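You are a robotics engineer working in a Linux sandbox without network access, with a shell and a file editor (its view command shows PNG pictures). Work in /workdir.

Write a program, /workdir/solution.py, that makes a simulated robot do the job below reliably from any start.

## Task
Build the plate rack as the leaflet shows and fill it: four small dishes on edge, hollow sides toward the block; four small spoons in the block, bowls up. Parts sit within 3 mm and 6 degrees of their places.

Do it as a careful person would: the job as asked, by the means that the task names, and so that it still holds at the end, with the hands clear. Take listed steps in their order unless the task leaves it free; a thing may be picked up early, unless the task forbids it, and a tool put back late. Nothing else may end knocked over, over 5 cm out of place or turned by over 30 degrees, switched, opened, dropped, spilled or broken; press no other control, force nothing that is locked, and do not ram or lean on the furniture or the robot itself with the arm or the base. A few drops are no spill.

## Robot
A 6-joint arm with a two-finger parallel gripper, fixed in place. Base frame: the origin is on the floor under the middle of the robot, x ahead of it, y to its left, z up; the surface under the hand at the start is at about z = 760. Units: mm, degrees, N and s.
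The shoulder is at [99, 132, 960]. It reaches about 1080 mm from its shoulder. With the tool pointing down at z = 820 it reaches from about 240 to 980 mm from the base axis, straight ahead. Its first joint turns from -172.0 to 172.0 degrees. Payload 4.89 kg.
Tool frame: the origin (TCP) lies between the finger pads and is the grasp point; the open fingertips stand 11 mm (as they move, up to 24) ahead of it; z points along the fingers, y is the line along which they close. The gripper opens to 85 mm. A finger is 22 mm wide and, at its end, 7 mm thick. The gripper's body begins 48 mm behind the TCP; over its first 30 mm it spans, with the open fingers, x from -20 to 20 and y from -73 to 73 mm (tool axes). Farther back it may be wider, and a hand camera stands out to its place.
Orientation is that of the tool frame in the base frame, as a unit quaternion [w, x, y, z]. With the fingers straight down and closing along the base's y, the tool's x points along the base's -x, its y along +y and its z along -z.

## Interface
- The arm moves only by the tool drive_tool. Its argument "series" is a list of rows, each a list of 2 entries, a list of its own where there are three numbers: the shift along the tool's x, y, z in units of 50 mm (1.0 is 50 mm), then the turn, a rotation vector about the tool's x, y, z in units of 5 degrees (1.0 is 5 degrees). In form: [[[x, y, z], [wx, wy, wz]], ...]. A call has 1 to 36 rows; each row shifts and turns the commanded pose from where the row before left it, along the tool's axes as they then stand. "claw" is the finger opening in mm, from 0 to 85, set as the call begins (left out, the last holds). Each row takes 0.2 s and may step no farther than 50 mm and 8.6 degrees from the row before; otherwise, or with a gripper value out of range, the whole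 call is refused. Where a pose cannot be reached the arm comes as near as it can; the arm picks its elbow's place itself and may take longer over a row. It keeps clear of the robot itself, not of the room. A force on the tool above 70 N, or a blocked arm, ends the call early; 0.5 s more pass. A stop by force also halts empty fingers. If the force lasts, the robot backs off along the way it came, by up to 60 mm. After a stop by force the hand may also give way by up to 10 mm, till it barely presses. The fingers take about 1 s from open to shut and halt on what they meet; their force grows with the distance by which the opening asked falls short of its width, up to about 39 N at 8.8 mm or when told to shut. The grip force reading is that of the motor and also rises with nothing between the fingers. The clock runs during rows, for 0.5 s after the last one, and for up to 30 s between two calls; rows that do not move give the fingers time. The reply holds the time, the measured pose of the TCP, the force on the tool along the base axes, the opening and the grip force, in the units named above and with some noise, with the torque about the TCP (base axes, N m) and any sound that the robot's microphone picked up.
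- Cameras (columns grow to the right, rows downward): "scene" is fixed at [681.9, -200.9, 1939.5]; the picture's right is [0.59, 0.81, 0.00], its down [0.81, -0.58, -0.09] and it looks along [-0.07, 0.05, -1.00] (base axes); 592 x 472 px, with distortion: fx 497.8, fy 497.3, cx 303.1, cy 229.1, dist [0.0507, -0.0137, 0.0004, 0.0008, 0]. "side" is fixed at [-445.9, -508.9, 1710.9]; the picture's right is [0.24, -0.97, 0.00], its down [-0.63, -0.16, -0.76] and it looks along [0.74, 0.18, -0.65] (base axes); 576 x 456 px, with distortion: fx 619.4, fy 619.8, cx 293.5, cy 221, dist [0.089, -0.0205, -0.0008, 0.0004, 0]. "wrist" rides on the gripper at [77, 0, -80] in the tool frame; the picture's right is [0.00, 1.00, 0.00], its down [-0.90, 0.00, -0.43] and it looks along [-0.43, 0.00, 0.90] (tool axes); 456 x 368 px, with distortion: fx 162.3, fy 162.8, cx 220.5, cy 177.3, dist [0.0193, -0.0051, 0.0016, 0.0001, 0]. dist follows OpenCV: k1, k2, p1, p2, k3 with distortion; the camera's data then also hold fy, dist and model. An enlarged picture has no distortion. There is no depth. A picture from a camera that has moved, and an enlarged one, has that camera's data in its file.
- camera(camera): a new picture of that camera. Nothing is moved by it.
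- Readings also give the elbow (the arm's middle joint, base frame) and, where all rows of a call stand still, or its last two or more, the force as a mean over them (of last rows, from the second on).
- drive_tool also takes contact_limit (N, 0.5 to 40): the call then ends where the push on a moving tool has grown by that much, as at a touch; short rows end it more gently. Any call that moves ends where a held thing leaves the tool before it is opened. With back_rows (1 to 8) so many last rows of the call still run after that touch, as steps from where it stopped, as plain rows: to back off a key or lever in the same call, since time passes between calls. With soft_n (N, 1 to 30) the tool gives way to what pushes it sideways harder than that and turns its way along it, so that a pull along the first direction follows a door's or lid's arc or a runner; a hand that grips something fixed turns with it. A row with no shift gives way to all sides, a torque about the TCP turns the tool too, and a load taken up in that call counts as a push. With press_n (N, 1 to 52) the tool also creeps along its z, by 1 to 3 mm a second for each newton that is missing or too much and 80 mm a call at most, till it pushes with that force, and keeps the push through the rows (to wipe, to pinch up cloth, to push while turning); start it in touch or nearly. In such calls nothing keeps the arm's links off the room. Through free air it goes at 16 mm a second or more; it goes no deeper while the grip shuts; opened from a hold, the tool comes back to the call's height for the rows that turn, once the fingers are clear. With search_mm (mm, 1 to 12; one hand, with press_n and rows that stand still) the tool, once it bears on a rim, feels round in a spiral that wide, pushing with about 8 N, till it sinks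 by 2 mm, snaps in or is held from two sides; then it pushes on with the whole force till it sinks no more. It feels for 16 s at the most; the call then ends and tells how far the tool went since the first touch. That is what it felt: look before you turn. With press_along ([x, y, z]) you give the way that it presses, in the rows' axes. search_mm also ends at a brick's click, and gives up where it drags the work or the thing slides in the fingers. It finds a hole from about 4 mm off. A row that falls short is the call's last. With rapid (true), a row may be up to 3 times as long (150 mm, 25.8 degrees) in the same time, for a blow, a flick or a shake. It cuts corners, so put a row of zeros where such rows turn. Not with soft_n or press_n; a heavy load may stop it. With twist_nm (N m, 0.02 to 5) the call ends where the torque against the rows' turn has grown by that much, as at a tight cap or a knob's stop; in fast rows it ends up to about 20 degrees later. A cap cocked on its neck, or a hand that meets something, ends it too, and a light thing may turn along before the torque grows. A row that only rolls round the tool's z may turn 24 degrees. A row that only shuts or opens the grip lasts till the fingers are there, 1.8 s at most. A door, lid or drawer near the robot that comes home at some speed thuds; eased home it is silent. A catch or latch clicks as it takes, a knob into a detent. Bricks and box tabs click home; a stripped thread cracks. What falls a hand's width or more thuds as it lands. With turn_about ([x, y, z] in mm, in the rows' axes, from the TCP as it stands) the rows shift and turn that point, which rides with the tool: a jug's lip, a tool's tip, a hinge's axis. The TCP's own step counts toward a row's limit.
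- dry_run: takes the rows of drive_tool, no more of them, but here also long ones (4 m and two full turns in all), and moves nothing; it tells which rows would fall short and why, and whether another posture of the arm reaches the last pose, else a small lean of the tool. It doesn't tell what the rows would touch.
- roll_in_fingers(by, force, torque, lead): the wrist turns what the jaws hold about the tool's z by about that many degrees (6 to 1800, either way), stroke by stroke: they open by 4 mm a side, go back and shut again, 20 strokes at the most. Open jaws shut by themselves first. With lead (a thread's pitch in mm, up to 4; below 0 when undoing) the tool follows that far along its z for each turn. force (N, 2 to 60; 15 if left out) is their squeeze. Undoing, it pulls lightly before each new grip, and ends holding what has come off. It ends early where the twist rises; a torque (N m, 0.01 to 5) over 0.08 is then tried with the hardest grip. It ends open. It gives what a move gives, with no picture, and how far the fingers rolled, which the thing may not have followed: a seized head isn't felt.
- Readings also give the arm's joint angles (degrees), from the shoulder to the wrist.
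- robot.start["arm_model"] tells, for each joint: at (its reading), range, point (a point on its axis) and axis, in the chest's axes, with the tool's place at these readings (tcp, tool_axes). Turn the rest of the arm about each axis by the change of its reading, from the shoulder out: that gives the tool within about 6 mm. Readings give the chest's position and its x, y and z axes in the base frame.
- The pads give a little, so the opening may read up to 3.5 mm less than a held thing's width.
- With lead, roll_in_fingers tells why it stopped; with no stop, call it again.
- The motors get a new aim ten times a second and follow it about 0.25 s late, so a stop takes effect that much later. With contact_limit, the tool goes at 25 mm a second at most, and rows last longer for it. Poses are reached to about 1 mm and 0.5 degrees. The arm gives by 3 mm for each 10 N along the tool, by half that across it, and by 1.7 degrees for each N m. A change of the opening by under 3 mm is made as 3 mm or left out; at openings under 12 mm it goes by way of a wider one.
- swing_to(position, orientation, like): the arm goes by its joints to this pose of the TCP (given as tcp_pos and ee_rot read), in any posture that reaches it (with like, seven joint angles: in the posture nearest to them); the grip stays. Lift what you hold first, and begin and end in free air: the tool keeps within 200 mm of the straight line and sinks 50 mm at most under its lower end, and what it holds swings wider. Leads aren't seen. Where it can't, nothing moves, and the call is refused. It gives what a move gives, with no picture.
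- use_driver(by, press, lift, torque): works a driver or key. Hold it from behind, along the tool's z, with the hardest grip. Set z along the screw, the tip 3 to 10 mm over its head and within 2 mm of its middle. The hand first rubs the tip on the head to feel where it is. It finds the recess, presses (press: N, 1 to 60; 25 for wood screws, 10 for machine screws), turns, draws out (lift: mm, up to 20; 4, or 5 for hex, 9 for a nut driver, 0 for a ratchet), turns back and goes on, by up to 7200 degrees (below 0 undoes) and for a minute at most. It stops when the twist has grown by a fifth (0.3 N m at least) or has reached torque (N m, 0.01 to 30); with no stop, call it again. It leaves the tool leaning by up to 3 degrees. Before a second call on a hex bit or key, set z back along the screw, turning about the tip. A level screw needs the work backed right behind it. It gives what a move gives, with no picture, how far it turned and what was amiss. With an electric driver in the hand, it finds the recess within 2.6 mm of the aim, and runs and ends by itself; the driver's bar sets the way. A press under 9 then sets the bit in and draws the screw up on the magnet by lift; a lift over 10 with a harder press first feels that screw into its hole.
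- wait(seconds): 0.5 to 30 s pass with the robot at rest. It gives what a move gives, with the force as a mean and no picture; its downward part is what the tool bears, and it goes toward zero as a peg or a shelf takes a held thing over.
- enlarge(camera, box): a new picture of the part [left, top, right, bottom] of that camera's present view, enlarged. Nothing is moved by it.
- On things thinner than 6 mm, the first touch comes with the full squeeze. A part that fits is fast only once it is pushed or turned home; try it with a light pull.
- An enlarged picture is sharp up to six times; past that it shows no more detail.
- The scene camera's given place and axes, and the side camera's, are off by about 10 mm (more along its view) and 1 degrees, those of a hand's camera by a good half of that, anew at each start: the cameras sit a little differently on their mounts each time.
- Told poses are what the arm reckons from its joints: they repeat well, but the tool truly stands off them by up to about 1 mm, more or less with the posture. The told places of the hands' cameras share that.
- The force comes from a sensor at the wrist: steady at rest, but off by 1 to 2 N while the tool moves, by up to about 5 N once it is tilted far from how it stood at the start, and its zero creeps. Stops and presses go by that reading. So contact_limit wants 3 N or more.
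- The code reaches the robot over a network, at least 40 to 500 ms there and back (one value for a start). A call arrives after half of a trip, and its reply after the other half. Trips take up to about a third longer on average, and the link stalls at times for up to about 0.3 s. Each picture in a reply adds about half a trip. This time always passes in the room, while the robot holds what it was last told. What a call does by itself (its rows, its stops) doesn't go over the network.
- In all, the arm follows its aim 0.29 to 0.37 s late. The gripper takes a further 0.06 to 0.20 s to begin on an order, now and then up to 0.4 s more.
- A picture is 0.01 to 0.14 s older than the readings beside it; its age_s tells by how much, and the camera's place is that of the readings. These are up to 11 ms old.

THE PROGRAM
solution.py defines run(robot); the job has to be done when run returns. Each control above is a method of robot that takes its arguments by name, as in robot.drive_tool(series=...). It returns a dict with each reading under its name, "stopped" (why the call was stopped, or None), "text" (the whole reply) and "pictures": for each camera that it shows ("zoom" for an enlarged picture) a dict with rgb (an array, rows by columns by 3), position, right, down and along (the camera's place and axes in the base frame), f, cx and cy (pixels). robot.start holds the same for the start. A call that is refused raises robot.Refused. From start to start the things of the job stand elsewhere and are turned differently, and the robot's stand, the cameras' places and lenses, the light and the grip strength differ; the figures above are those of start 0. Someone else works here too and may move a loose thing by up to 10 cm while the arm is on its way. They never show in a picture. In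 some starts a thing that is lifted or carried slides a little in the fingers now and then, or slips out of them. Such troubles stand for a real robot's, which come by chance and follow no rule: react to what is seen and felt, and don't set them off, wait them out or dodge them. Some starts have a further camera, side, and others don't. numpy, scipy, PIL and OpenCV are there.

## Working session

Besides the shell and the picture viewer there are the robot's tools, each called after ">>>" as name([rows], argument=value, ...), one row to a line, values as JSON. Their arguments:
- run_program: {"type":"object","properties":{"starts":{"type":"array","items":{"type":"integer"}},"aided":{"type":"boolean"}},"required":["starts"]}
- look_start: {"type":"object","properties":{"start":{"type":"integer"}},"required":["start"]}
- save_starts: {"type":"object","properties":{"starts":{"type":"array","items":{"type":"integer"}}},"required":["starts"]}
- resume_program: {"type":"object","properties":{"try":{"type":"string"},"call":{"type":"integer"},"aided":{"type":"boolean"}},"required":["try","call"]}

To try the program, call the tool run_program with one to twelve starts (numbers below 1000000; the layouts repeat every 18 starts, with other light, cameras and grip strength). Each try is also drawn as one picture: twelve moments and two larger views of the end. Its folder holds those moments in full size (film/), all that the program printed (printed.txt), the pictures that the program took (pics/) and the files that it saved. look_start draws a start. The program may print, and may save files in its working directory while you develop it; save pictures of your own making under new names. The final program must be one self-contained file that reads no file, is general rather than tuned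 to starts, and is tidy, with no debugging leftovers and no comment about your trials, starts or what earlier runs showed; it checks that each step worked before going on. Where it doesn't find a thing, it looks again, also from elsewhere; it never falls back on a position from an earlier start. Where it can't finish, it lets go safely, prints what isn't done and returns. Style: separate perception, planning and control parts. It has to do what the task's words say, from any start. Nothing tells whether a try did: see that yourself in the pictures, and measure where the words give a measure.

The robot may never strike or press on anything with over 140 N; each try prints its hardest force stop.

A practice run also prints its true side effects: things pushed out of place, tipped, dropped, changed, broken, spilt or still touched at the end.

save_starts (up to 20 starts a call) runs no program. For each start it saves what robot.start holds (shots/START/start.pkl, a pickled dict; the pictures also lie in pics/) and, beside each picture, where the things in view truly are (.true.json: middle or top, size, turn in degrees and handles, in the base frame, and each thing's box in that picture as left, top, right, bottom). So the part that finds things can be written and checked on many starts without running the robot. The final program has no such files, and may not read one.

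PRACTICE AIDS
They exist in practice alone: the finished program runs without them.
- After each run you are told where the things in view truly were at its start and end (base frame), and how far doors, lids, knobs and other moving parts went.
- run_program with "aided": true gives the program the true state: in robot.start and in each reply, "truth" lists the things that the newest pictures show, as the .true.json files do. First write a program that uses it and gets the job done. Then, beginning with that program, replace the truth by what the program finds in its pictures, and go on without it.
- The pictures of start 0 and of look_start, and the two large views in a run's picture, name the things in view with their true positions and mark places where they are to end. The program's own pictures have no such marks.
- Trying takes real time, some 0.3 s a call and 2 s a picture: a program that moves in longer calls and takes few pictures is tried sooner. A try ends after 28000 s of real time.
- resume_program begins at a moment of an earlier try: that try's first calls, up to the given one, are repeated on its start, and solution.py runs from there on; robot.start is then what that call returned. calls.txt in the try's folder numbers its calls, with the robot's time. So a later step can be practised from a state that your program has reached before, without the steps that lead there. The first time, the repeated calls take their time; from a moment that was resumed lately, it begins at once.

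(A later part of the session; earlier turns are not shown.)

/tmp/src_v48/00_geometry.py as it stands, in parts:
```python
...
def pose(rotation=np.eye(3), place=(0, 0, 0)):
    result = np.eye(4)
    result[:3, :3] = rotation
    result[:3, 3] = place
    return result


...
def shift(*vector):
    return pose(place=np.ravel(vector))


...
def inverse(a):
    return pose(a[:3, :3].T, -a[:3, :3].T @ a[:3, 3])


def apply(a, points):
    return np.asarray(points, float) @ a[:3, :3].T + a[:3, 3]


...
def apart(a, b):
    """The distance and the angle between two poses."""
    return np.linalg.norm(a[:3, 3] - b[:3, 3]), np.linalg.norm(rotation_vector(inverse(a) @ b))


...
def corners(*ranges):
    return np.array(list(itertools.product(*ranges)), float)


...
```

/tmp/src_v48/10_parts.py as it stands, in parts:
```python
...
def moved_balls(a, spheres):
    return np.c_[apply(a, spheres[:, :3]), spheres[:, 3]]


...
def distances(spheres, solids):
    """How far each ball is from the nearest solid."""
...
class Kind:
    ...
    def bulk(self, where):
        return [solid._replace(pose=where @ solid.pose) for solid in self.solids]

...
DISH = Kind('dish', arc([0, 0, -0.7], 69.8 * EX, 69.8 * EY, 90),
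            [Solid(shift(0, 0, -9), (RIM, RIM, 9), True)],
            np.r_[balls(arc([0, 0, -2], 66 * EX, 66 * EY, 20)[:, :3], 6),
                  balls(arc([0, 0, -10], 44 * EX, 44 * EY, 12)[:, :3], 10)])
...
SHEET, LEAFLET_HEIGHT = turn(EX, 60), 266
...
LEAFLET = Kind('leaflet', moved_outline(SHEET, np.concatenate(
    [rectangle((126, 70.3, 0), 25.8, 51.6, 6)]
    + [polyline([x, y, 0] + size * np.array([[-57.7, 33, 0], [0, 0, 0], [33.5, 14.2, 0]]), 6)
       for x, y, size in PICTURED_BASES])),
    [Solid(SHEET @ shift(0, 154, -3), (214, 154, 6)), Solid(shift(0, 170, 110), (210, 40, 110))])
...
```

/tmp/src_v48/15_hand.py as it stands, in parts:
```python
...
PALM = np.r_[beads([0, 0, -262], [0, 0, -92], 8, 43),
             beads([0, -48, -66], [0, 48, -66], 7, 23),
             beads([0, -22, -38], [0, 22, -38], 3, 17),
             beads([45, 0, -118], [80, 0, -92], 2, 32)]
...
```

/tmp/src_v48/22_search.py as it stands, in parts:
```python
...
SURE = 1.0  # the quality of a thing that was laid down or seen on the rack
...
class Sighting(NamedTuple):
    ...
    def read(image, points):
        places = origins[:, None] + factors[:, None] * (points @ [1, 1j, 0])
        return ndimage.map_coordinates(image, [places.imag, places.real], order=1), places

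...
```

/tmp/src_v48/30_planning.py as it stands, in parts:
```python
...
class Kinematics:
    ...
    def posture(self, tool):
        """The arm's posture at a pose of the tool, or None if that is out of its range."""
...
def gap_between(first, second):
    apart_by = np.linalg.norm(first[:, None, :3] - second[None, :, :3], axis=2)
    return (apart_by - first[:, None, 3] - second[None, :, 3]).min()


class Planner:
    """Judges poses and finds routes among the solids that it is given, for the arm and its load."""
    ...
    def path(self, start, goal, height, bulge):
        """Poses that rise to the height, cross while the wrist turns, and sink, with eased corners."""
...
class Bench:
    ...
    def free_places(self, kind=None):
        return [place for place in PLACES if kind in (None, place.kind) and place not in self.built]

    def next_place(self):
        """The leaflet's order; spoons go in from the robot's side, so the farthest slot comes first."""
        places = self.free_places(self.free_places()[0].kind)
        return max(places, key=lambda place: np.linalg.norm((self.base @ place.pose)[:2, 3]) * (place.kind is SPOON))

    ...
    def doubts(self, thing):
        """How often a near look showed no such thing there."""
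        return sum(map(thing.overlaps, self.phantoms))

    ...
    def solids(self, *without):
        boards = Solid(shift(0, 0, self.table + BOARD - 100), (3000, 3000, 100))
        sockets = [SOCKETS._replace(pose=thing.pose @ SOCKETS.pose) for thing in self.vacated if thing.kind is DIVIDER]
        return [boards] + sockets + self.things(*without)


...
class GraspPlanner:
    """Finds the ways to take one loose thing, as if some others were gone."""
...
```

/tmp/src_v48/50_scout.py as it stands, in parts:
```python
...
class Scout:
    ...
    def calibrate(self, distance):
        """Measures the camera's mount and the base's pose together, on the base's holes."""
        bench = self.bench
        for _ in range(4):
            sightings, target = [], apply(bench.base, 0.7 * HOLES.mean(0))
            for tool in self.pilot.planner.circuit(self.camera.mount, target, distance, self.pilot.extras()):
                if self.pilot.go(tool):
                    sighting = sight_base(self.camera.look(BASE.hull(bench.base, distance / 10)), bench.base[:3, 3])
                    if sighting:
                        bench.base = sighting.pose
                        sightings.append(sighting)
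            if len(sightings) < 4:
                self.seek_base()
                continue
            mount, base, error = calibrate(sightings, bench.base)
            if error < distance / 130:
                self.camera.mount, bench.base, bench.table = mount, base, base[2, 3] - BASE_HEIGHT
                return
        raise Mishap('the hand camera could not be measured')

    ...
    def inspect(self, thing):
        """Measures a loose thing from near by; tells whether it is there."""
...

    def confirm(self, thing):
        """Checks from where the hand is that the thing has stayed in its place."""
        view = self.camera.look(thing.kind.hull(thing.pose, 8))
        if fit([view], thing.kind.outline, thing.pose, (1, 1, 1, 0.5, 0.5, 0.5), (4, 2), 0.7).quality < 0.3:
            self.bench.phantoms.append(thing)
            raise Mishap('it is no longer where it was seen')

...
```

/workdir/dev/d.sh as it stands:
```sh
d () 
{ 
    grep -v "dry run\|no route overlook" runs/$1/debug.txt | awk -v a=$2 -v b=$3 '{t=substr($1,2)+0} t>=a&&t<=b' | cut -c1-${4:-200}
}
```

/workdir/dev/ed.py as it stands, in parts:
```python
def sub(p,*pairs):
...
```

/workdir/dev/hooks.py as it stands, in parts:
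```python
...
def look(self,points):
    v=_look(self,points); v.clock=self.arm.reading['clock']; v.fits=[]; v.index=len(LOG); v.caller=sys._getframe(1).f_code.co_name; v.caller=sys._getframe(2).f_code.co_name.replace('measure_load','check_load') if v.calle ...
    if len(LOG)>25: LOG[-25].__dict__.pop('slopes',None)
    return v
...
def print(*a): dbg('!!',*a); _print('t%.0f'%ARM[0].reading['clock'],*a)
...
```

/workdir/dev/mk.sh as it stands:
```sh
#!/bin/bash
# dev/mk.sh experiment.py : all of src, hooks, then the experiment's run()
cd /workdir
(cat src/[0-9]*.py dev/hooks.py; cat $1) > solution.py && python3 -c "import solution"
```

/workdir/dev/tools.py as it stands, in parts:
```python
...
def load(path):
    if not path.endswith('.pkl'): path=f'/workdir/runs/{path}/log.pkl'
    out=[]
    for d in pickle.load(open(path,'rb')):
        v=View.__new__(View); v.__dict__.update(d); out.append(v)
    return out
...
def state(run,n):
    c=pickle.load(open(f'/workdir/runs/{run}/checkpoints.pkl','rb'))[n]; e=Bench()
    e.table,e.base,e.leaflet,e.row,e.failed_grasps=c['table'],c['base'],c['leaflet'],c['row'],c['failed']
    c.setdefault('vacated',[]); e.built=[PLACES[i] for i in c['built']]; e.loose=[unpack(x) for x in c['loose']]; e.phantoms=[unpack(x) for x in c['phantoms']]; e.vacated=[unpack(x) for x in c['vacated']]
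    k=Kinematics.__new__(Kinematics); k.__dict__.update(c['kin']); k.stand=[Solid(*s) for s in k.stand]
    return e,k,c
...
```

```bash
cd /workdir; cat dev/tools.py; cat dev/hooks.py | head -150; source dev/d.sh; d 048_start91 1380 1740 220; head -5 runs/048_start91/calls.txt
```

```text
import pickle,glob,json,sys,os,time
for f in sorted(glob.glob('/workdir/src/[0-9]*.py')): exec(compile(open(f).read(),f,'exec'))
np.set_printoptions(precision=2,suppress=True,linewidth=200)
U=unit([-1,-1,0]); V=unit([1,-1,0])
def load(path):
    if not path.endswith('.pkl'): path=f'/workdir/runs/{path}/log.pkl'
    out=[]
    for d in pickle.load(open(path,'rb')):
        v=View.__new__(View); v.__dict__.update(d); out.append(v)
    return out
def draw(v,items=None,scale=1,text=''):
    im=cv2.resize(v.rgb,None,fx=scale,fy=scale,interpolation=cv2.INTER_CUBIC)
    if items is None: items=[f[:2] for f in v.fits[-6:]]; text+=' '+' '.join('%.2f'%f[2] for f in v.fits[-6:])
    for rows,T in items:
        P=apply(T,rows[:,:3]); side=unit(np.cross(rows[:,3:6]@T[:3,:3].T,P-v.eye[:3,3]))
        for sg in (1,-1):
            Q=P+sg*side*rows[:,6:7]
            for q,h in zip(v.project(Q),v.shows(Q)):
                if np.abs(q).max()<5000: cv2.circle(im,tuple(np.int32(np.round(((q+.5)*scale-.5)*16))),14,(0,255,0) if h else (255,0,0),-1,cv2.LINE_AA,4)
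    cv2.putText(im,text,(3,14),0,.45,(255,255,0),1,cv2.LINE_AA)
    return im
def show(ims,path='/workdir/pics/a.png',cols=3):
    h=max(i.shape[0] for i in ims); w=max(i.shape[1] for i in ims); rows=-(-len(ims)//cols); W=np.zeros((rows*h,min(cols,len(ims))*w,3),np.uint8)
    for k,i in enumerate(ims): W[k//cols*h:k//cols*h+i.shape[0],k%cols*w:k%cols*w+i.shape[1]]=i
    cv2.imwrite(path,W[...,::-1])
KINDS={k.name:k for k in (BASE,LEAFLET,DIVIDER,BLOCK,DISH,SPOON)}
def unpack(x): k=KINDS[x[0]]; return Thing(k,x[1],None if x[2] is None else (LAID_OUT if x[2] else FALLEN)[k],x[3])
def state(run,n):
    c=pickle.load(open(f'/workdir/runs/{run}/checkpoints.pkl','rb'))[n]; e=Bench()
    e.table,e.base,e.leaflet,e.row,e.failed_grasps=c['table'],c['base'],c['leaflet'],c['row'],c['failed']
    c.setdefault('vacated',[]); e.built=[PLACES[i] for i in c['built']]; e.loose=[unpack(x) for x in c['loose']]; e.phantoms=[unpack(x) for x in c['phantoms']]; e.vacated=[unpack(x) for x in c['vacated']]
    k=Kinematics.__new__(Kinematics); k.__dict__.update(c['kin']); k.stand=[Solid(*s) for s in k.stand]
    return e,k,c
if __name__=='__main__':
    L=load(sys.argv[1]); sc=float(sys.argv[2]); idx=[int(i) for i in sys.argv[3:]] or range(len(L))
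    show([draw(L[i],None,sc,'%d t%.0f'%(i,L[i].clock)) for i in idx],cols=max(1,int(4.2/sc)))


import pickle,sys,time,random,base64,zlib
np.set_printoptions(precision=2,suppress=True,linewidth=170)
U=unit([-1,-1,0]); V=unit([1,-1,0])
STUCK=[]; LOG=[]; DBG=[]; ARM=[None]; CALLS=[0]; CHECKPOINTS=[]; RESUME=None
DROPS={}; DROP=[None]; RNG=random.Random(); ONLY=None; EXTRA=None
KINDS={k.name:k for k in (BASE,LEAFLET,DIVIDER,BLOCK,DISH,SPOON)}; ALL=list(PLACES); SKIP=False; TRUTH={}
def dbg(*a): DBG.append('t%.0f '%(ARM[0].reading['clock'] if ARM[0] else 0)+' '.join(str(x) for x in a))
class Counting:
    def __init__(s,r): s.r=r
    def __getattr__(s,n):
        x=getattr(s.r,n)
        if n in('start','Refused'): return x
        def f(*a,**k):
            CALLS[0]+=1; r=x(*a,**k)
            if n=='enlarge':
                for t in r.get('truth') or []: TRUTH[(t['name'],*(int(c//6) for c in t['centre']))]=t
            return r
        return f
_look=Camera.look
def look(self,points):
    v=_look(self,points); v.clock=self.arm.reading['clock']; v.fits=[]; v.index=len(LOG); v.caller=sys._getframe(1).f_code.co_name; v.caller=sys._getframe(2).f_code.co_name.replace('measure_load','check_load') if v.caller=='view_load' else v.caller; LOG.append(v)
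    if len(LOG)>25: LOG[-25].__dict__.pop('slopes',None)
    return v
Camera.look=look
_init=Arm.__init__
def init(self,robot): _init(self,robot); ARM[0]=self
Arm.__init__=init
NAMES={id(k.outline):k.name for k in KINDS.values()}
_fit=fit
def fit(views,outline,guess,*a,**k):
    r=_fit(views,outline,guess,*a,**k); who=sys._getframe(1).f_code.co_name
    if who=='<genexpr>': who='inspect'
    if who=='measure': who='inspect'
    elif who=='inspect': who='attempt'
    if who not in('examine','attempt','fit_standing','inspect'):
        for v in views:
            if hasattr(v,'fits') and len(v.fits)<40: v.fits.append((outline,r.pose,r.quality))
        E=inverse(guess)@r.pose
        dbg('  fit',who,NAMES.get(id(outline),len(outline)),[getattr(v,'index','') for v in views],'q%.2f n%d'%(r.quality,r.shown),E[:3,3],rotation_vector(E),*((r.pose[:3,3].round(),'tilt %.0f'%angle_between(r.pose[:3,2],UP)) if who=='inspect' else ()))
    return r
_stock=Scout.take_stock
def take_stock(self,*a):
    t=time.process_time(); _stock(self,*a)
    for v in LOG: v.__dict__.pop('slopes',None)
    dbg('  stock %.0fs'%(time.process_time()-t),' '.join('%s%s %.2f(%d,%d,%d)'%(x.kind.name[:3],'' if x.lie is LAID_OUT.get(x.kind) else '*',x.quality,*x.pose[:3,3]) for x in self.bench.loose))
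Scout.take_stock=take_stock
_cal=calibrate
def calibrate(s,b):
    r=_cal(s,b); E=inverse(HAND_CAMERA)@r[0]; dbg('calibrated',[len(x[2]) for x in s],E[:3,3],rotation_vector(E),'base',r[1][:3,3],'%.2f'%bearing(r[1][:3,0]),'err %.2f'%r[2]); return r
def say(a,t=''):
    r=a.reading; dbg(t,np.array(r['tcp_pos']),'F',r.get('mean force',r['wrist_force']),'w',r['width'],'g',r['grip_force'],('force' if 'as much as was asked' in (r['stopped'] or '') else (r['stopped'] or '')[:50]),r.get('sound',''))
_follow=Arm.follow
def follow(self,poses,**k):
    if DROP[0] is not None and len(poses)>1 and 'search_mm' not in k and 'claw' not in k:
        lengths=np.cumsum([sum(apart(a,b)) for a,b in zip([self.aim]+poses,poses)]); n=int(np.searchsorted(lengths,DROP[0])); DROP[0]-=lengths[-1]
        if DROP[0]<0:
            DROP[0]=None; _follow(self,poses[:n],**k); p=self.aim[:3,3].round()
            _follow(self,poses[n:n+4],claw=min(self.opening+9,85)); _follow(self,[self.aim],claw=0); _follow(self,[self.aim])
            self.reading['stopped']='the held thing left the tool (made)'; self.aim=self.tool; print('DROP made at',p); return False
    r=_follow(self,poses,**k)
    if (not r and ('contact_limit' not in k or 'left' in self.reading['stopped']) and 'search_mm' not in k) or self.reading.get('sound'): say(self,'  stop '+str(k))
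    return r
Arm.follow=follow
_cf=Arm.can_follow
def can_follow(self,poses):
    r=_cf(self,poses)
    if not r: dbg('dry run refused',poses[-1][:3,3])
    return r
Arm.can_follow=can_follow
_go=Pilot.go
def go(self,goal,*a,**k):
    r=_go(self,goal,*a,**k)
    if not r: dbg('no route',sys._getframe(1).f_code.co_name,goal[:3,3],'%.0f %.0f'%(self.planner.clearance(self.arm.aim,self.extras()),self.planner.clearance(goal,self.extras()))); STUCK.append(([tuple(x) for x in self.bench.solids()],self.arm.aim,goal,self.extras(*a),self.load and (self.load.kind.name,self.load.pose)))
    return r
Pilot.go=go
def save_log():
    pickle.dump(STUCK,open('stuck.pkl','wb')); pickle.dump(CHECKPOINTS,open('checkpoints.pkl','wb'))
    pickle.dump([{k:x for k,x in v.__dict__.items() if k!='slopes'} for v in LOG],open('log.pkl','wb'))
    open('debug.txt','w').write('\n'.join(DBG)+'\n')
_creep=Arm.creep
def creep(self,goal,*a,**k):
    r=_creep(self,goal,*a,**k); dbg('  creep',r,self.tool[:3,3]-goal[:3,3],'F',self.reading['wrist_force']); return r
Arm.creep=creep
_grip=Arm.grip
def grip(self,o):
    if o>9: DROP[0]=None
    _grip(self,o); say(self,'grip %g'%o)
    if sys._getframe(1).f_code.co_name=='take' and DROP[0] is None and o==0:
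        n,p,lo,hi=DROPS.get(TAKEN[0].name,(0,0,0,0))
        if n and RNG.random()<p: DROPS[TAKEN[0].name]=(n-1,p,lo,hi); DROP[0]=RNG.uniform(lo,hi)
Arm.grip=grip
TAKEN=[None]
def pack(t): return (t.kind.name,t.pose,None if t.lie is None else t.lie is LAID_OUT.get(t.kind),t.quality)
def unpack(x): k=KINDS[x[0]]; return Thing(k,x[1],None if x[2] is None else (LAID_OUT if x[2] else FALLEN)[k],x[3])
def checkpoint(b,what):
    e=b.bench
    CHECKPOINTS.append(dict(call=CALLS[0],what=what,clock=b.arm.reading['clock'],kin={k:([tuple(s) for s in x] if k=='stand' else x) for k,x in b.pilot.kinematics.__dict__.items()},mount=b.scout.camera.mount,
        table=e.table,base=e.base,leaflet=e.leaflet,built=[ALL.index(p) for p in e.built],loose=[pack(t) for t in e.loose],vacated=[pack(t) for t in e.vacated],row=list(e.row),
        phantoms=[pack(t) for t in e.phantoms],failed=list(e.failed_grasps),load=b.pilot.load and pack(b.pilot.load),origin=b.origin,spot=b.spot,plan=b.plan and (b.plan.merit,tuple(b.plan.grasp),*b.plan[2:])))
    return '#%d'%(len(CHECKPOINTS)-1)
for _n in ('pick','take','lay_down','deliver','release','recover'):
    def _wrap(f,n):
        def g(self,*a,**k):
            if n=='take': TAKEN[0]=a[0].kind
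            dbg('==',n,getattr(a[0],'kind',a[0]).name if a else '','w',self.arm.opening,checkpoint(self,n) if n in('pick','recover') else '',
                *(('merit %.0f'%a[1].merit,'direct' if a[1].direct else 'rest %s'%a[1].goal[:2,3].round(),'z',a[1].grasp.tool[:3,2],'at',a[1].grasp.tool[:3,3].round()) if n=='take' else ()))
            r=f(self,*a,**k)
            if n=='release' and EXTRA: EXTRA(self,*a)
            return r
        return g
    setattr(Builder,_n,_wrap(getattr(Builder,_n),_n))
def restore(b,c):
    e=b.bench; e.table,e.base,e.leaflet,e.row,e.failed_grasps=c['table'],c['base'],c['leaflet'],c['row'],c['failed']
    e.built=[ALL[i] for i in c['built']]; e.loose=[unpack(x) for x in c['loose']]; e.phantoms=[unpack(x) for x in c['phantoms']]; e.vacated=[unpack(x) for x in c['vacated']]
    b.scout.camera.mount=c['mount']; b.pilot.load=c['load'] and unpack(c['load']); b.origin=c['origin']; b.spot=c['spot']; b.plan=c['plan'] and Plan(c['plan'][0],Grasp(*c['plan'][1]),*c['plan'][2:])
_run=run
def run(robot):
    RNG.seed(str(robot.start['tcp_pos'])+str(DROPS))
    if RESUME:
        c=pickle.loads(zlib.decompress(base64.b64decode(RESUME))); CALLS[0]=c['call']
        def kin(self,start): self.__dict__.update(c['kin']); self.stand=[Solid(*s) for s in self.stand]
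        Kinematics.__init__=kin; Scout.begin=lambda self:None
        _b=Builder.build; _r=Builder.bring; todo=[c['what']=='recover']
        def build(self): restore(self,c); _b(self)
        def bring(self,place):
            if todo[0]: todo[0]=False; raise Mishap('resumed')
            _r(self,place)
        Builder.build=build; Builder.bring=bring
    if ONLY: PLACES[:]=[p for p in PLACES if p.kind.name in ONLY]
    if SKIP:
        _c=Builder.build
        def build2(self):
            while True:
                try: return _c(self)
                except Mishap as m:
                    if 'could not be set' not in str(m) or 'divider' in str(m) or 'block' in str(m): raise
                    print('SKIP',m); self.give_up(); self.pilot.load=None; PLACES.remove(self.bench.next_place()); Scout.begin=lambda self:None
        Builder.build=build2
    try: _run(Counting(robot))
    finally: save_log()
_fl=fit_held
def fit_held(view,kind,where,play):
    r=_fl(view,kind,where,play); E=inverse(where)@r.pose; p=apply(inverse(where)@view.tool,[0,0,18]); dbg('  load [%d] q%.2f'%(view.index,r.quality),apply(E,p)-p,rotation_vector(E))
    view.fits[:]=[(held_outline(kind,r.pose,view),r.pose,r.quality)]; return r
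_search=Arm.search
def search(self,*a): p=self.tool[:3,3]; _search(self,*a); dbg('  search',self.tool[:3,3]-p)
Arm.search=search
_print=print
t1380   stock 9s spo 0.83(224,-486,779) spo 0.83(247,-464,779) spo 0.82(202,-509,779) spo 0.76(179,-532,779) dis 0.67(997,5,783) dis* 0.80(813,40,786) dis* 0.59(855,135,827)
t1380 == pick dish w 85.0 #13
t1412   fit inspect dish* [170, 171, 172, 173] q0.83 n360 [ 1. -0.  0.] [ 1. -1. -0.] [814.  41. 786.] tilt 0
t1424 == take dish w 16.4  merit 15 direct z [-0.74 -0.   -0.67] at [77.  0. 11.]
t1425   fit confirm dish [174] q0.94 n75 [ 0.74 -0.09  0.07] [-0.42  0.73  0.  ]
t1437   creep True [ 0.84 -0.42  0.06] F [1.8, 1.4, -1.0]
t1440 grip 7.5 [760.   95.3 797.7] F [0.69, 1.02, 1.58] w 10.5 g 18.2  
t1444 grip 4.4 [759.2  95.1 812.4] F [1.08, 2.06, 0.08] w 8.6 g 19.6  
t1449 grip 0 [759.5  95.4 828. ] F [1.32, 1.67, 0.7] w 6.2 g 26.2  
t1454   load [175] q0.74 [-0.02 -0.05  0.4 ] [0.29 0.46 0.58]
t1454 == deliver dish w 2.0 
t1464   fit fit_rack 256 [176] q0.71 n256 [0.27 0.01 0.  ] [0.   0.   0.07]
t1465   load [177] q0.66 [0.   0.01 0.02] [-0.13  0.   -0.13]
t1468   creep True [-0.23 -0.54 -0.47] F [1.2, 0.3, -0.8]
t1472   creep True [-0.03 -0.84 -0.27] F [0.7, 0.9, 0.0]
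t1475   creep True [ 0.03  0.13 -0.67] F [1.2, 0.4, -0.7]
t1484   creep True [-0.15  0.5  -0.97] F [-0.5, -0.1, -0.5]
t1486   creep True [ 0.18  0.91 -1.37] F [-0.5, 0.4, -0.1]
t1495   creep True [0.08 0.31 3.53] F [0.6, 0.9, 1.6]
t1495 == release dish w 2.0 
t1498 grip 12.5 [ 589.4 -167.2  932.9] F [1.23, 0.55, 0.56] w 12.9 g 0.1  
t1519   review dish [178, 179] xxx- 0.64 0.66 0.59 0.24
t1519 == pick dish w 12.9 #14
t1531   fit inspect dish [180, 181] q0.76 n180 [-2.  1.  2.] [ 0.  1. -0.] [995.   7. 786.] tilt 0
t1547 == take dish w 16.0  merit -2 direct z [ 0.5   0.55 -0.67] at [-52. -57.  11.]
t1548   fit confirm dish [182] q0.86 n74 [ 0.14  0.39 -0.05] [ 0.38 -0.16 -0.  ]
t1555   creep True [-0.05  0.67 -0.04] F [-1.6, -1.4, -2.2]
t1558 grip 7.5 [943.  -50.6 797.3] F [-1.21, -1.64, 2.07] w 9.8 g 17.9  
t1563 grip 4.4 [943.  -50.  811.5] F [-0.31, -0.62, -0.38] w 7.4 g 27.2  
t1567 grip 0 [943.2 -49.6 825.9] F [-0.18, -1.59, -0.24] w 5.9 g 24.0  
t1572   load [183] q0.72 [0.01 0.02 0.2 ] [ 0.32  0.39 -0.26]
t1572 == deliver dish w 2.0 
t1586   fit fit_rack 256 [184] q0.69 n256 [ 0.25 -0.02  0.  ] [0.   0.   0.03]
t1588   load [185] q0.70 [ 0.    0.01 -0.01] [ 0.1   0.14 -0.05]
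t1591   creep True [ 0.11 -0.67 -1.69] F [1.0, 0.2, -0.8]
t1595   creep True [ 0.21 -0.67 -0.59] F [0.7, 0.8, 0.7]
t1598   creep True [ 0.37 -0.5  -0.79] F [1.1, 0.3, -0.8]
t1606   creep True [ 1.09 -0.33 -1.99] F [0.1, 0.4, -0.5]
t1609   creep True [ 1.02 -0.22 -1.49] F [0.7, 0.3, -0.2]
t1618   creep True [-0.28 -0.12  4.71] F [1.1, 0.4, 0.6]
t1618 == release dish w 2.0 
t1621 grip 12.5 [ 611.2 -147.8  934.3] F [0.88, 0.63, 0.57] w 12.9 g 0.1  
t1642   review dish [186, 187] xxxx 0.61 0.64 0.67 0.71
t1642 == pick spoon w 12.9 #15
t1655   fit inspect spoon [188, 189] q0.90 n192 [ 0.  0. -0.] [ 0.  0. -0.] [ 248. -464.  780.] tilt 0
t1660 == take spoon w 19.9  merit 22 direct z [-0.77  0.   -0.64] at [-0.  0. 17.]
t1662   fit confirm spoon [190] q0.97 n66 [-0.26  0.02 -0.04] [0.   0.02 0.06]
t1669   creep True [ 1.92 -2.05  2.65] F [0.4, 0.2, 0.5]
t1672 grip 0 [ 249.6 -466.1  799. ] F [0.39, 0.16, 0.43] w 10.5 g 32.2  
t1676   load [191] q0.84 [ 0.2   0.04 -0.  ] [0.01 0.63 0.18]
t1676 == deliver spoon w 10.5 
t1685   fit sight_slots 128 [192] q0.82 n114 [-0.04 -0.14  0.  ] [0.   0.   0.06]
t1687   load [193] q0.77 [-0.57  0.27 -0.1 ] [-0.   -0.81  0.17]
t1690   creep True [ 0.83 -0.34 -0.7 ] F [0.9, 0.8, -0.1]
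t1694   creep True [ 1.03  0.36 -0.3 ] F [0.8, 1.0, 0.3]
t1705   creep True [ 0.63  0.16 -0.5 ] F [1.3, 1.9, 0.3]
t1706   fit load_stays 30 [194] q0.79 n30 [-1.23 -0.02 -0.17] [0.05 0.3  0.14]
t1706 == release spoon w 10.5 
t1709 grip 19 [ 483.9 -294.8  870.5] F [1.22, 1.88, 0.52] w 19.5 g 0.1  
t1736   review spoon [195, 196] ---x 0.10 0.17 0.14 0.57
t1736 == pick spoon w 19.5 #16
1 0.2 s camera
2 2.3 s drive_tool
3 2.6 s camera
4 3.6 s dry_run
5 6.4 s drive_tool
```

```bash
cd /workdir; cat > /tmp/q.py <<'E'
exec(open('/workdir/dev/tools.py').read().split("if __name__")[0])
e,k,c=state('048_start91',14)
print(e.leaflet, [(t.kind.name,t.pose[:3,3].round()) for t in e.loose])
thing=[t for t in e.loose if t.kind is DISH and not t.fallen][0]
thing.pose[:3,3]=[995,7,786]
place=e.next_place()
plans=GraspPlanner(k,e,thing).plans(place)
leaf=LEAFLET.bulk(e.leaflet)
for p in plans[:6]:
    tool=thing.pose@p.grasp.tool
    print('merit %.0f'%p.merit,tool[:3,2],tool[:3,3])
    for name,T in (('at',tool),('back',tool@shift(0,0,-40)),('up',shift(0,0,105)@tool)):
        po=k.posture(T); d=distances(po.limbs,leaf); h=distances(moved_balls(T,PALM),leaf)
        print('  ',name,po.angles,'limb',d.argmin(),d.min().round(),po.limbs[d.argmin()],'palm',h.argmin(),h.min().round())
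print(apply(e.leaflet@SHEET,corners([-214,214],[0,308],[0])))
E
python3 /tmp/q.py; awk '$2>1530 && $2<1590' runs/048_start91/calls.txt | head -50
```

```text
[[  -0.71    0.71    0.    555.15]
 [  -0.71   -0.71    0.   -342.77]
 [   0.      0.      1.    760.15]
 [   0.      0.      0.      1.  ]] [('spoon', array([ 225., -487.,  780.])), ('spoon', array([ 248., -464.,  780.])), ('spoon', array([ 202., -510.,  780.])), ('spoon', array([ 180., -532.,  779.])), ('dish', array([997.,   6., 784.])), ('dish', array([856., 136., 827.]))]
merit -2 [ 0.51  0.55 -0.66] [943.23 -50.21 795.77]
   at [ -23.43   20.74   44.98 -153.23] limb 20 -3.0 [ 674.53 -282.65  920.48   44.  ] palm 0 36.0
   back [ -25.57   18.7    45.71 -156.1 ] limb 20 17.0 [ 649.4  -298.61  950.28   44.  ] palm 0 20.0
   up [ -23.43   20.74   44.98 -153.23] limb 20 49.0 [ 674.53 -282.65 1025.48   44.  ] palm 0 71.0
merit -3 [ 0.51  0.55 -0.66] [943.23 -50.21 795.77]
   at [-23.43  20.74  44.98  26.77] limb 20 -3.0 [ 674.53 -282.65  920.48   44.  ] palm 0 36.0
   back [-25.57  18.7   45.71  23.9 ] limb 20 17.0 [ 649.4  -298.61  950.28   44.  ] palm 0 20.0
   up [-23.43  20.74  44.98  26.77] limb 20 49.0 [ 674.53 -282.65 1025.48   44.  ] palm 0 71.0
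merit -6 [ 0.39 -0.65 -0.66] [956.27  73.78 795.44]
   at [  6.77  24.95 -43.45 147.09] limb 20 262.0 [790.59  71.68 912.6   44.  ] palm 14 353.0
   back [  8.7   23.25 -44.24 149.54] limb 20 291.0 [779.39  95.02 941.64  44.  ] palm 17 369.0
   up [  6.77  24.95 -43.45 147.09] limb 20 296.0 [ 790.59   71.68 1017.6    44.  ] palm 17 366.0
[[ 706.11 -191.08  760.15]
 [ 815.27 -299.71 1026.89]
 [ 404.2  -494.46  760.15]
 [ 513.36 -603.09 1026.89]]
963 1530.8 s drive_tool
964 1531.2 s enlarge
965 1531.8 s dry_run
966 1532.4 s dry_run
967 1540.6 s drive_tool
968 1546.7 s drive_tool
969 1547.9 s drive_tool
970 1548.2 s enlarge
971 1549.8 s drive_tool
972 1550.9 s drive_tool
973 1553.9 s drive_tool
974 1555.1 s drive_tool
975 1556.6 s drive_tool
976 1557.8 s drive_tool
977 1560.0 s drive_tool
978 1561.8 s drive_tool
979 1563.0 s drive_tool
980 1564.6 s drive_tool
981 1565.7 s drive_tool
982 1566.9 s drive_tool
983 1569.1 s drive_tool
984 1571.0 s drive_tool
985 1572.1 s drive_tool
986 1572.5 s enlarge
987 1573.2 s dry_run
988 1581.4 s drive_tool
989 1585.3 s drive_tool
990 1586.5 s drive_tool
991 1586.8 s enlarge
992 1588.2 s drive_tool
993 1588.5 s enlarge
994 1589.8 s drive_tool
```

```bash
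cd /workdir; nproc; cat > /tmp/q.py <<'E'
exec(open('/workdir/dev/tools.py').read().split("if __name__")[0])
import multiprocessing as mp
def clear(margin):
    def clearance(self, tool, extras=None):
        posture = self.kinematics.posture(tool)
        if posture is None:
            return -np.inf
        limbs = posture.limbs
        hand = moved_balls(tool, PALM if extras is None else np.r_[PALM, extras])
        gaps = [distances(np.r_[limbs[9:]+[0,0,0,margin], hand], self.solids).min(),
                distances(np.r_[limbs[16:], hand], self.kinematics.stand).min(),
                gap_between(limbs[:20], hand[3:]),
                gap_between(limbs[:9], np.r_[limbs[24:], hand[:3]]) + 10,
                8 * (posture.spare - 4)]
        return min(gaps)
    return clearance
def job(a):
    run,n=a
    e,k,c=state(run,n)
    if c['what']!='pick': return
    place=e.next_place()
    things=[t for t in e.loose if t.kind is place.kind]
    if not things: return
    enough = sum(not t.fallen for t in things) >= len(e.free_places(place.kind))
    t=min(things,key=lambda t:(e.doubts(t),t.fallen==enough,-t.quality if t.fallen else apart(t.pose,e.base)[0]))
    out=[]
    for m in (0,12):
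        Planner.clearance=clear(m)
        p=GraspPlanner(k,e,t).plans(place)
        if p:
            p=p[0]; T=t.pose@p.grasp.tool; S=e.base@p.goal@inverse(p.grasp.held)
            g=[distances(k.posture(X).limbs[9:],e.solids(t)).min() for X in (T,S)]
            out.append((p.merit,p.direct,*g))
        else: out.append(None)
    return run,n,place.kind.name,t.fallen,out
if __name__=='__main__':
    jobs=[]
    for d in sorted(glob.glob('/workdir/runs/04[3468]_start*/checkpoints.pkl')):
        run=d.split('/')[-2]
        jobs+=[(run,n) for n in range(len(pickle.load(open(d,'rb'))))]
    print(len(jobs))
    with mp.Pool(8) as p: res=[r for r in p.map(job,jobs,4) if r]
    print(len(res))
    for run,n,kind,fallen,(a,b) in res:
        if a is None or b is None or abs(a[0]-b[0])>4 or min(a[2:])<15:
            print(run,n,kind,fallen,a and np.round(a),b and np.round(b))
E
OMP_NUM_THREADS=1 OPENBLAS_NUM_THREADS=1 timeout 550 python3 /tmp/q.py
```

```text
2
846
759
043_start52 8 dish False [ -0.   1.   6. 211.] None
043_start52 12 spoon False [ 23.   1.  42. 136.] [ 11.   1.  42. 136.]
043_start52 13 spoon False [ 10.   1.  32. 136.] [ 26.   0. 124. 173.]
043_start53 15 spoon False [ 22.   1.  51. 138.] [ 13.   1.  51. 138.]
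043_start54 12 spoon False [ 23.   1.  43. 135.] [ 12.   1.  43. 135.]
043_start54 14 spoon False [ 13.   1.  35. 135.] [  1.   1.  35. 135.]
043_start57 16 dish False [  1.   1.  21. 211.] None
043_start57 20 spoon False [ 22.   1.  49. 135.] [ 13.   1.  49. 135.]
043_start58 2 divider False None None
043_start58 16 spoon False [ 23.   1.  42. 135.] [ 11.   1.  42. 135.]
043_start58 17 spoon False [  9.   1.  31. 135.] [ 26.   0. 123. 172.]
043_start59 12 spoon False [ 23.   1.  42. 135.] [ 12.   1.  42. 135.]
043_start59 14 spoon False [ 11.   1.  33. 135.] [ -1.   1.  33. 135.]
043_start61 15 spoon False [ 18.   1.  42. 136.] [  6.   1.  42. 136.]
043_start62 14 spoon False [ 22.   1.  41. 136.] [ 10.   1.  41. 136.]
043_start62 15 spoon False [ 11.   1.  32. 136.] [ -1.   1.  32. 136.]
043_start63 20 spoon False [ 16.   1.  33. 135.] [  4.   1.  33. 135.]
043_start63 21 spoon False [  6.   1.  25. 135.] [ 24.   0. 124. 173.]
044_start64 8 dish True [  9.   1.  32. 234.] None
044_start64 15 spoon False [ 11.   1.  38. 161.] [  6.   1.  59. 138.]
044_start65 4 divider False None None
044_start65 5 divider False None None
044_start65 20 dish False [ 10.   1.   8. 211.] [  8.   1.  51. 211.]
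044_start65 23 spoon False [ 23.   1.  45. 135.] [ 14.   1.  45. 135.]
044_start65 24 spoon False [ 15.   1.  36. 135.] [  3.   1.  36. 135.]
044_start66 13 spoon False [  1.   1.  33. 179.] [26.  0. 72. 99.]
044_start66 17 spoon True [ 14.   1.  49. 179.] [ 10.   1.  49. 179.]
044_start66 21 spoon True [ 15.   1.  49. 179.] [ 10.   1.  49. 179.]
044_start66 25 spoon True [ 14.   1.  48. 179.] [  8.   1.  48. 179.]
044_start67 7 dish False [ 14.   1.  14. 211.] [  8.   1.  41. 211.]
044_start67 12 spoon False [ 21.   1.  38. 136.] [  9.   1.  38. 136.]
044_start67 13 spoon False [  8.   1.  29. 136.] [ 26.   0. 124. 172.]
044_start68 13 spoon False [ 16.   1.  40. 135.] [  4.   1.  40. 135.]
044_start69 14 dish False [  8.   1.   4. 211.] [  8.   1.  37. 211.]
044_start69 23 spoon False [ 19.   1.  36. 135.] [  7.   1.  36. 135.]
044_start69 24 spoon False [  9.   1.  30. 135.] [ 26.   0. 125. 172.]
044_start70 11 dish False None None
044_start70 15 spoon False [ 23.   1.  42. 136.] [ 12.   1.  42. 136.]
044_start70 16 spoon False [ 12.   1.  33. 136.] [ -0.   1.  33. 136.]
044_start71 13 spoon False [ 22.   1.  51. 138.] [ 14.   1.  51. 138.]
044_start72 12 spoon False [ 23.   1.  44. 135.] [ 13.   1.  44. 135.]
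044_start72 13 spoon False [ 13.   1.  35. 135.] [  1.   1.  35. 135.]
044_start75 10 divider False None None
046_start66 13 spoon False [  1.   1.  33. 179.] [27.  0. 72. 99.]
046_start76 12 spoon False [ 23.   1.  42. 135.] [ 12.   1.  42. 135.]
046_start76 13 spoon False [ 12.   1.  33. 135.] [ -0.   1.  33. 135.]
046_start77 12 spoon False [ 23.   1.  43. 135.] [ 13.   1.  43. 135.]
046_start77 13 spoon False [ 13.   1.  33. 135.] [  1.   1.  33. 135.]
046_start79 8 dish True None None
046_start79 15 spoon False [ 17.   1.  41. 136.] [  5.   1.  41. 136.]
046_start80 18 spoon False [ 18.   1.  40. 136.] [  9.   1.  40. 136.]
046_start81 12 spoon False [ 17.   1.  33. 135.] [  5.   1.  33. 135.]
046_start81 13 spoon False [  6.   1.  24. 135.] [ 24.   0. 124. 172.]
046_start82 15 spoon False [ 11.   1.  38. 162.] [  7.   1.  59. 138.]
046_start83 12 spoon False [ 23.   1.  45. 135.] [ 13.   1.  45. 135.]
046_start83 13 spoon False [ 13.   1.  35. 135.] [  1.   1.  35. 135.]
046_start84 15 spoon False [  0.   1.  32. 180.] [26.  0. 71. 99.]
046_start85 7 dish False [ 14.   1.  14. 211.] [  9.   1.  41. 211.]
046_start85 12 spoon False [ 20.   1.  38. 136.] [  8.   1.  38. 136.]
046_start85 13 spoon False [ 10.   1.  30. 136.] [ 26.   0. 125. 171.]
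046_start86 13 spoon False [ 18.   1.  42. 135.] [  6.   1.  42. 135.]
048_start102 13 spoon False [  0.   1.  32. 180.] [ 26.   0.  72. 100.]
048_start87 7 dish False [ 11.   1.   8. 211.] [  7.   1.  37. 211.]
048_start87 11 dish False None None
048_start87 13 dish False None None
048_start87 18 spoon False [ 20.   1.  37. 135.] [  8.   1.  37. 135.]
048_start87 19 spoon False [  9.   1.  30. 135.] [ 26.   0. 125. 172.]
048_start88 8 dish False None None
048_start88 12 spoon False [ 23.   1.  42. 136.] [ 12.   1.  42. 136.]
048_start88 13 spoon False [ 10.   1.  32. 136.] [ 26.   0. 123. 172.]
048_start89 13 spoon False [ 22.   1.  52. 138.] [ 15.   1.  52. 138.]
048_start90 14 spoon False [ 23.   1.  45. 135.] [ 13.   1.  45. 135.]
048_start90 15 spoon False [ 14.   1.  36. 135.] [  2.   1.  36. 135.]
048_start91 14 dish False None None
048_start93 13 spoon False [ 22.   1.  48. 136.] [ 11.   1.  48. 136.]
048_start94 14 spoon False [ 23.   1.  42. 135.] [ 12.   1.  42. 135.]
048_start94 15 spoon False [ 10.   1.  32. 135.] [ 26.   0. 123. 172.]
048_start95 12 spoon False [ 23.   1.  43. 135.] [ 12.   1.  43. 135.]
048_start95 13 spoon False [ 13.   1.  34. 135.] [  1.   1.  34. 135.]
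048_start97 11 dish False None None
```

```bash
cd /workdir; python3 - <<'E'
import sys; sys.path.insert(0,'dev')
from ed import sub
sub('src/50_scout.py',('''    def confirm(self, thing):
''','''    def weed(self, kind):
        """If more of a kind are listed than are needed, the least sure of the fallen ones gets a near look."""
        things = [thing for thing in self.bench.loose if thing.kind is kind]
        unsure = [thing for thing in things if thing.fallen and thing.quality < SURE]
        if unsure and len(things) > len(self.bench.free_places(kind)):
            with suppress(Mishap):
                self.inspect(min(unsure, key=lambda thing: thing.quality))

    def confirm(self, thing):
'''))
sub('src/60_build.py',('''        bench = self.bench
        things = [thing for thing in bench.loose if thing.kind is place.kind]
''','''        bench = self.bench
        self.scout.weed(place.kind)
        things = [thing for thing in bench.loose if thing.kind is place.kind]
'''))
E
cp -r src /tmp/src_v49; ls dev; cat dev/none.py; sed -n 150,200p dev/hooks.py; cat dev/resume*.{sh,py} 2>/dev/null | head -40
```

```text
ba.py
body10.py
body11.py
cal3.pkl
cases.py
d.sh
e1.py
e10.py
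e11.py
e12.py
e13.py
e14.py
e15.py
e2.py
e3.py
e4.py
e5.py
e54.py
e55.py
e6.py
e7.py
e8.py
e9.py
ed.py
embed.py
feas.py
fit.py
he0.npy
head.py
hooks.py
kin.py
lib0.py
lib1.py
mk.sh
mkset.py
none.py
ortho.py
resume.py
t1.py
t10.py
t11.py
t12.py
t13.py
t14.py
t15.py
t16.py
t17.py
t18.py
t19.py
t2.py
t20.py
t21.py
t22.py
t23.py
t24.py
t25.py
t26.py
t27.py
t28.py
t29.py
t3.py
t30.py
t31.py
t32.py
t33.py
t34.py
t35.py
t36.py
t37.py
t38.py
t39.py
t4.py
t40.py
t41.py
t42.py
t43.py
t44.py
t45.py
t46.py
t47.py
t48.py
t49.py
t5.py
t50.py
t51.py
t52.py
t53.py
t54.py
t55.py
t56.py
t57.py
t58.py
t6.py
t7.py
t8.py
t9.py
tools.py
x1.py
x10.py
x2.py
x3.py
x4.py
x5.py
x6.py
x7.py
x8.py
x9.py

_print=print
def print(*a): dbg('!!',*a); _print('t%.0f'%ARM[0].reading['clock'],*a)
_stands=fit_standing; QS=[]
def fit_standing(views,place,base):
    r=_stands(views,place,base); QS.append(r); return r
_review=Scout.review
def review(self,kind):
    n=len(LOG); was=''.join('x' if p in self.bench.built else '-' for p in PLACES if p.kind is kind); del QS[:]; r=_review(self,kind)
    dbg('  review',kind.name,list(range(n,len(LOG))),was,*['%.2f'%q.quality for q in QS])
    for v in LOG[n:]: v.fits[:]=[(kind.outline,q.pose,q.quality) for q in QS]
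    return r
Scout.review=review
_measure=measure
def measure(views,thing):
    r=_measure(views,thing); E=inverse(thing.pose)@r.pose
    for v in views: v.fits[:]=[(thing.kind.outline,r.pose,r.quality)]
    dbg('  fit inspect',thing.kind.name+'*'*thing.fallen,[v.index for v in views],'q%.2f n%d'%(r.quality,r.shown),E[:3,3].round(),rotation_vector(E).round(),r.pose[:3,3].round(),'tilt %.0f'%angle_between(r.pose[:3,2],UP)); return r
_survey=Scout.survey
def survey(self,upset=None,spot=None):
    TRUTH.clear(); _survey(self,upset,spot)
    if upset and TRUTH:
        known=[p.points.mean(0) for p in self.bench.rack() if p.kind is upset]
        dbg('  truth',' '.join('(%d,%d,%d) tilt %d'%(*t['centre'],t['tilt']) for t in TRUTH.values() if t['name'] in('wire divider','spoon block','small steel dish','small steel spoon') and t['name'].endswith(upset.name) and all(np.hypot(*(k-t['centre'])[:2])>14 for k in known)))
Scout.survey=survey
_reaches=Pilot.reaches
def reaches(self,goal):
    r=_reaches(self,goal)
    if not r: dbg('  unreachable',goal[:3,3],goal[:3,2])
    return r
Pilot.reaches=reaches
"""dev/resume.py RUN checkpoint [experiment.py]: builds solution.py for resume_program"""
import pickle,sys,base64,zlib,os
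c=pickle.load(open(f'/workdir/runs/{sys.argv[1]}/checkpoints.pkl','rb'))[int(sys.argv[2])]
open('/tmp/resume.py','w').write((open(sys.argv[3]).read() if len(sys.argv)>3 else '')+'\nRESUME=%r\n'%base64.b64encode(zlib.compress(pickle.dumps(c))))
os.system('/workdir/dev/mk.sh /tmp/resume.py'); print('call',c['call'],c['what'],'clock',c['clock'])
os.system(f"grep -E '^ *({c['call']-1}|{c['call']}|{c['call']+1})\\b' /workdir/runs/{sys.argv[1]}/calls.txt | cut -c1-90")
```

```bash
cd /workdir; python3 dev/resume.py 048_start91 13
```

```text
878 1379.7 s drive_tool
879 1380.0 s enlarge
880 1389.4 s dry_run
call 879 pick clock 1379.7
```

>>> resume_program(try="048_start91", call=879)

```text
start 91: the program ran to its end; ended at 2053 s after 374 calls; force stops 0; side effects: none; picture: runs/049_start91/film.png
truly, at the start (base frame, mm): plate rack base middle [533.0, -216.0, 776.0], turned -138.0 degrees; wire divider middle [394.0, -384.0, 833.0], turned -135.0 degrees; wire divider middle [371.0, -407.0, 833.0], turned -135.0 degrees; wire divider middle [348.0, -429.0, 833.0], turned -135.0 degrees; wire divider middle [326.0, -452.0, 833.0], turned -135.0 degrees; wire divider middle [303.0, -475.0, 833.0], turned -135.0 degrees; small steel dish middle [800.0, 118.0, 777.0], turned 54.0 degrees; small steel dish middle [702.0, -15.0, 777.0], turned 54.0 degrees; small steel dish middle [995.0, 7.0, 777.0], turned 132.0 degrees; small steel dish middle [836.0, -114.0, 777.0], turned 54.0 degrees; spoon block middle [267.0, -337.0, 798.0], turned -45.0 degrees; small steel spoon middle [248.0, -464.0, 778.0], turned -135.0 degrees; small steel spoon middle [225.0, -487.0, 778.0], turned -135.0 degrees; small steel spoon middle [202.0, -509.0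, 778.0], turned -135.0 degrees; small steel spoon middle [180.0, -532.0, 778.0], turned -135.0 degrees; plate rack leaflet middle [626.0, -413.0, 893.0], turned -135.0 degrees
truly, at the end (base frame, mm): plate rack base middle [534.0, -216.0, 776.0], turned -138.0 degrees; wire divider middle [629.0, -131.0, 831.0], turned -138.0 degrees; wire divider middle [607.0, -151.0, 831.0], turned -138.0 degrees; wire divider middle [585.0, -171.0, 831.0], turned -138.0 degrees; wire divider middle [562.0, -191.0, 831.0], turned -138.0 degrees; wire divider middle [537.0, -212.0, 831.0], turned -138.0 degrees; small steel dish middle [598.0, -159.0, 849.0], turned -44.0 degrees; small steel dish middle [553.0, -198.0, 849.0], turned -44.0 degrees; small steel dish middle [623.0, -140.0, 850.0], turned -7.0 degrees; small steel dish middle [578.0, -180.0, 850.0], turned -40.0 degrees; spoon block middle [467.0, -276.0, 810.0], turned 42.0 degrees; small steel spoon middle [495.0, -308.0, 864.0], turned -138.0 degrees; small steel spoon middle [478.0, -290.0, 864.0], turned -138.0 degrees; small steel spoon middle [458.0, -266.0, 864.0], turned -138.0 degrees; small steel spoon middle [439.0, -245.0, 864.0], turned -138.0 degrees; plate rack leaflet middle [626.0, -413.0, 893.0], turned -135.0 degrees
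```

```bash
cd /workdir; cat src/[0-9]*.py > solution.py; python3 -c "import solution"; awk 'length>120' solution.py | wc -l; wc solution.py; python3 -m pyflakes solution.py 2>&1 | head; grep -n -i "start [0-9]\|trial\|debug\|todo\|open(" solution.py; grep -n "print(" solution.py; md5sum solution.py
```

```text
0
 1971 11826 96820 solution.py
python3.13: No module named pyflakes
1724:                print(f'{place.kind.name.capitalize()}: {mishap}.')
1971:        print(f'Not done, since {mishap}. Not on the rack: {missing}.')
2846b6859a21a684a26ed02105cded71  solution.py
```

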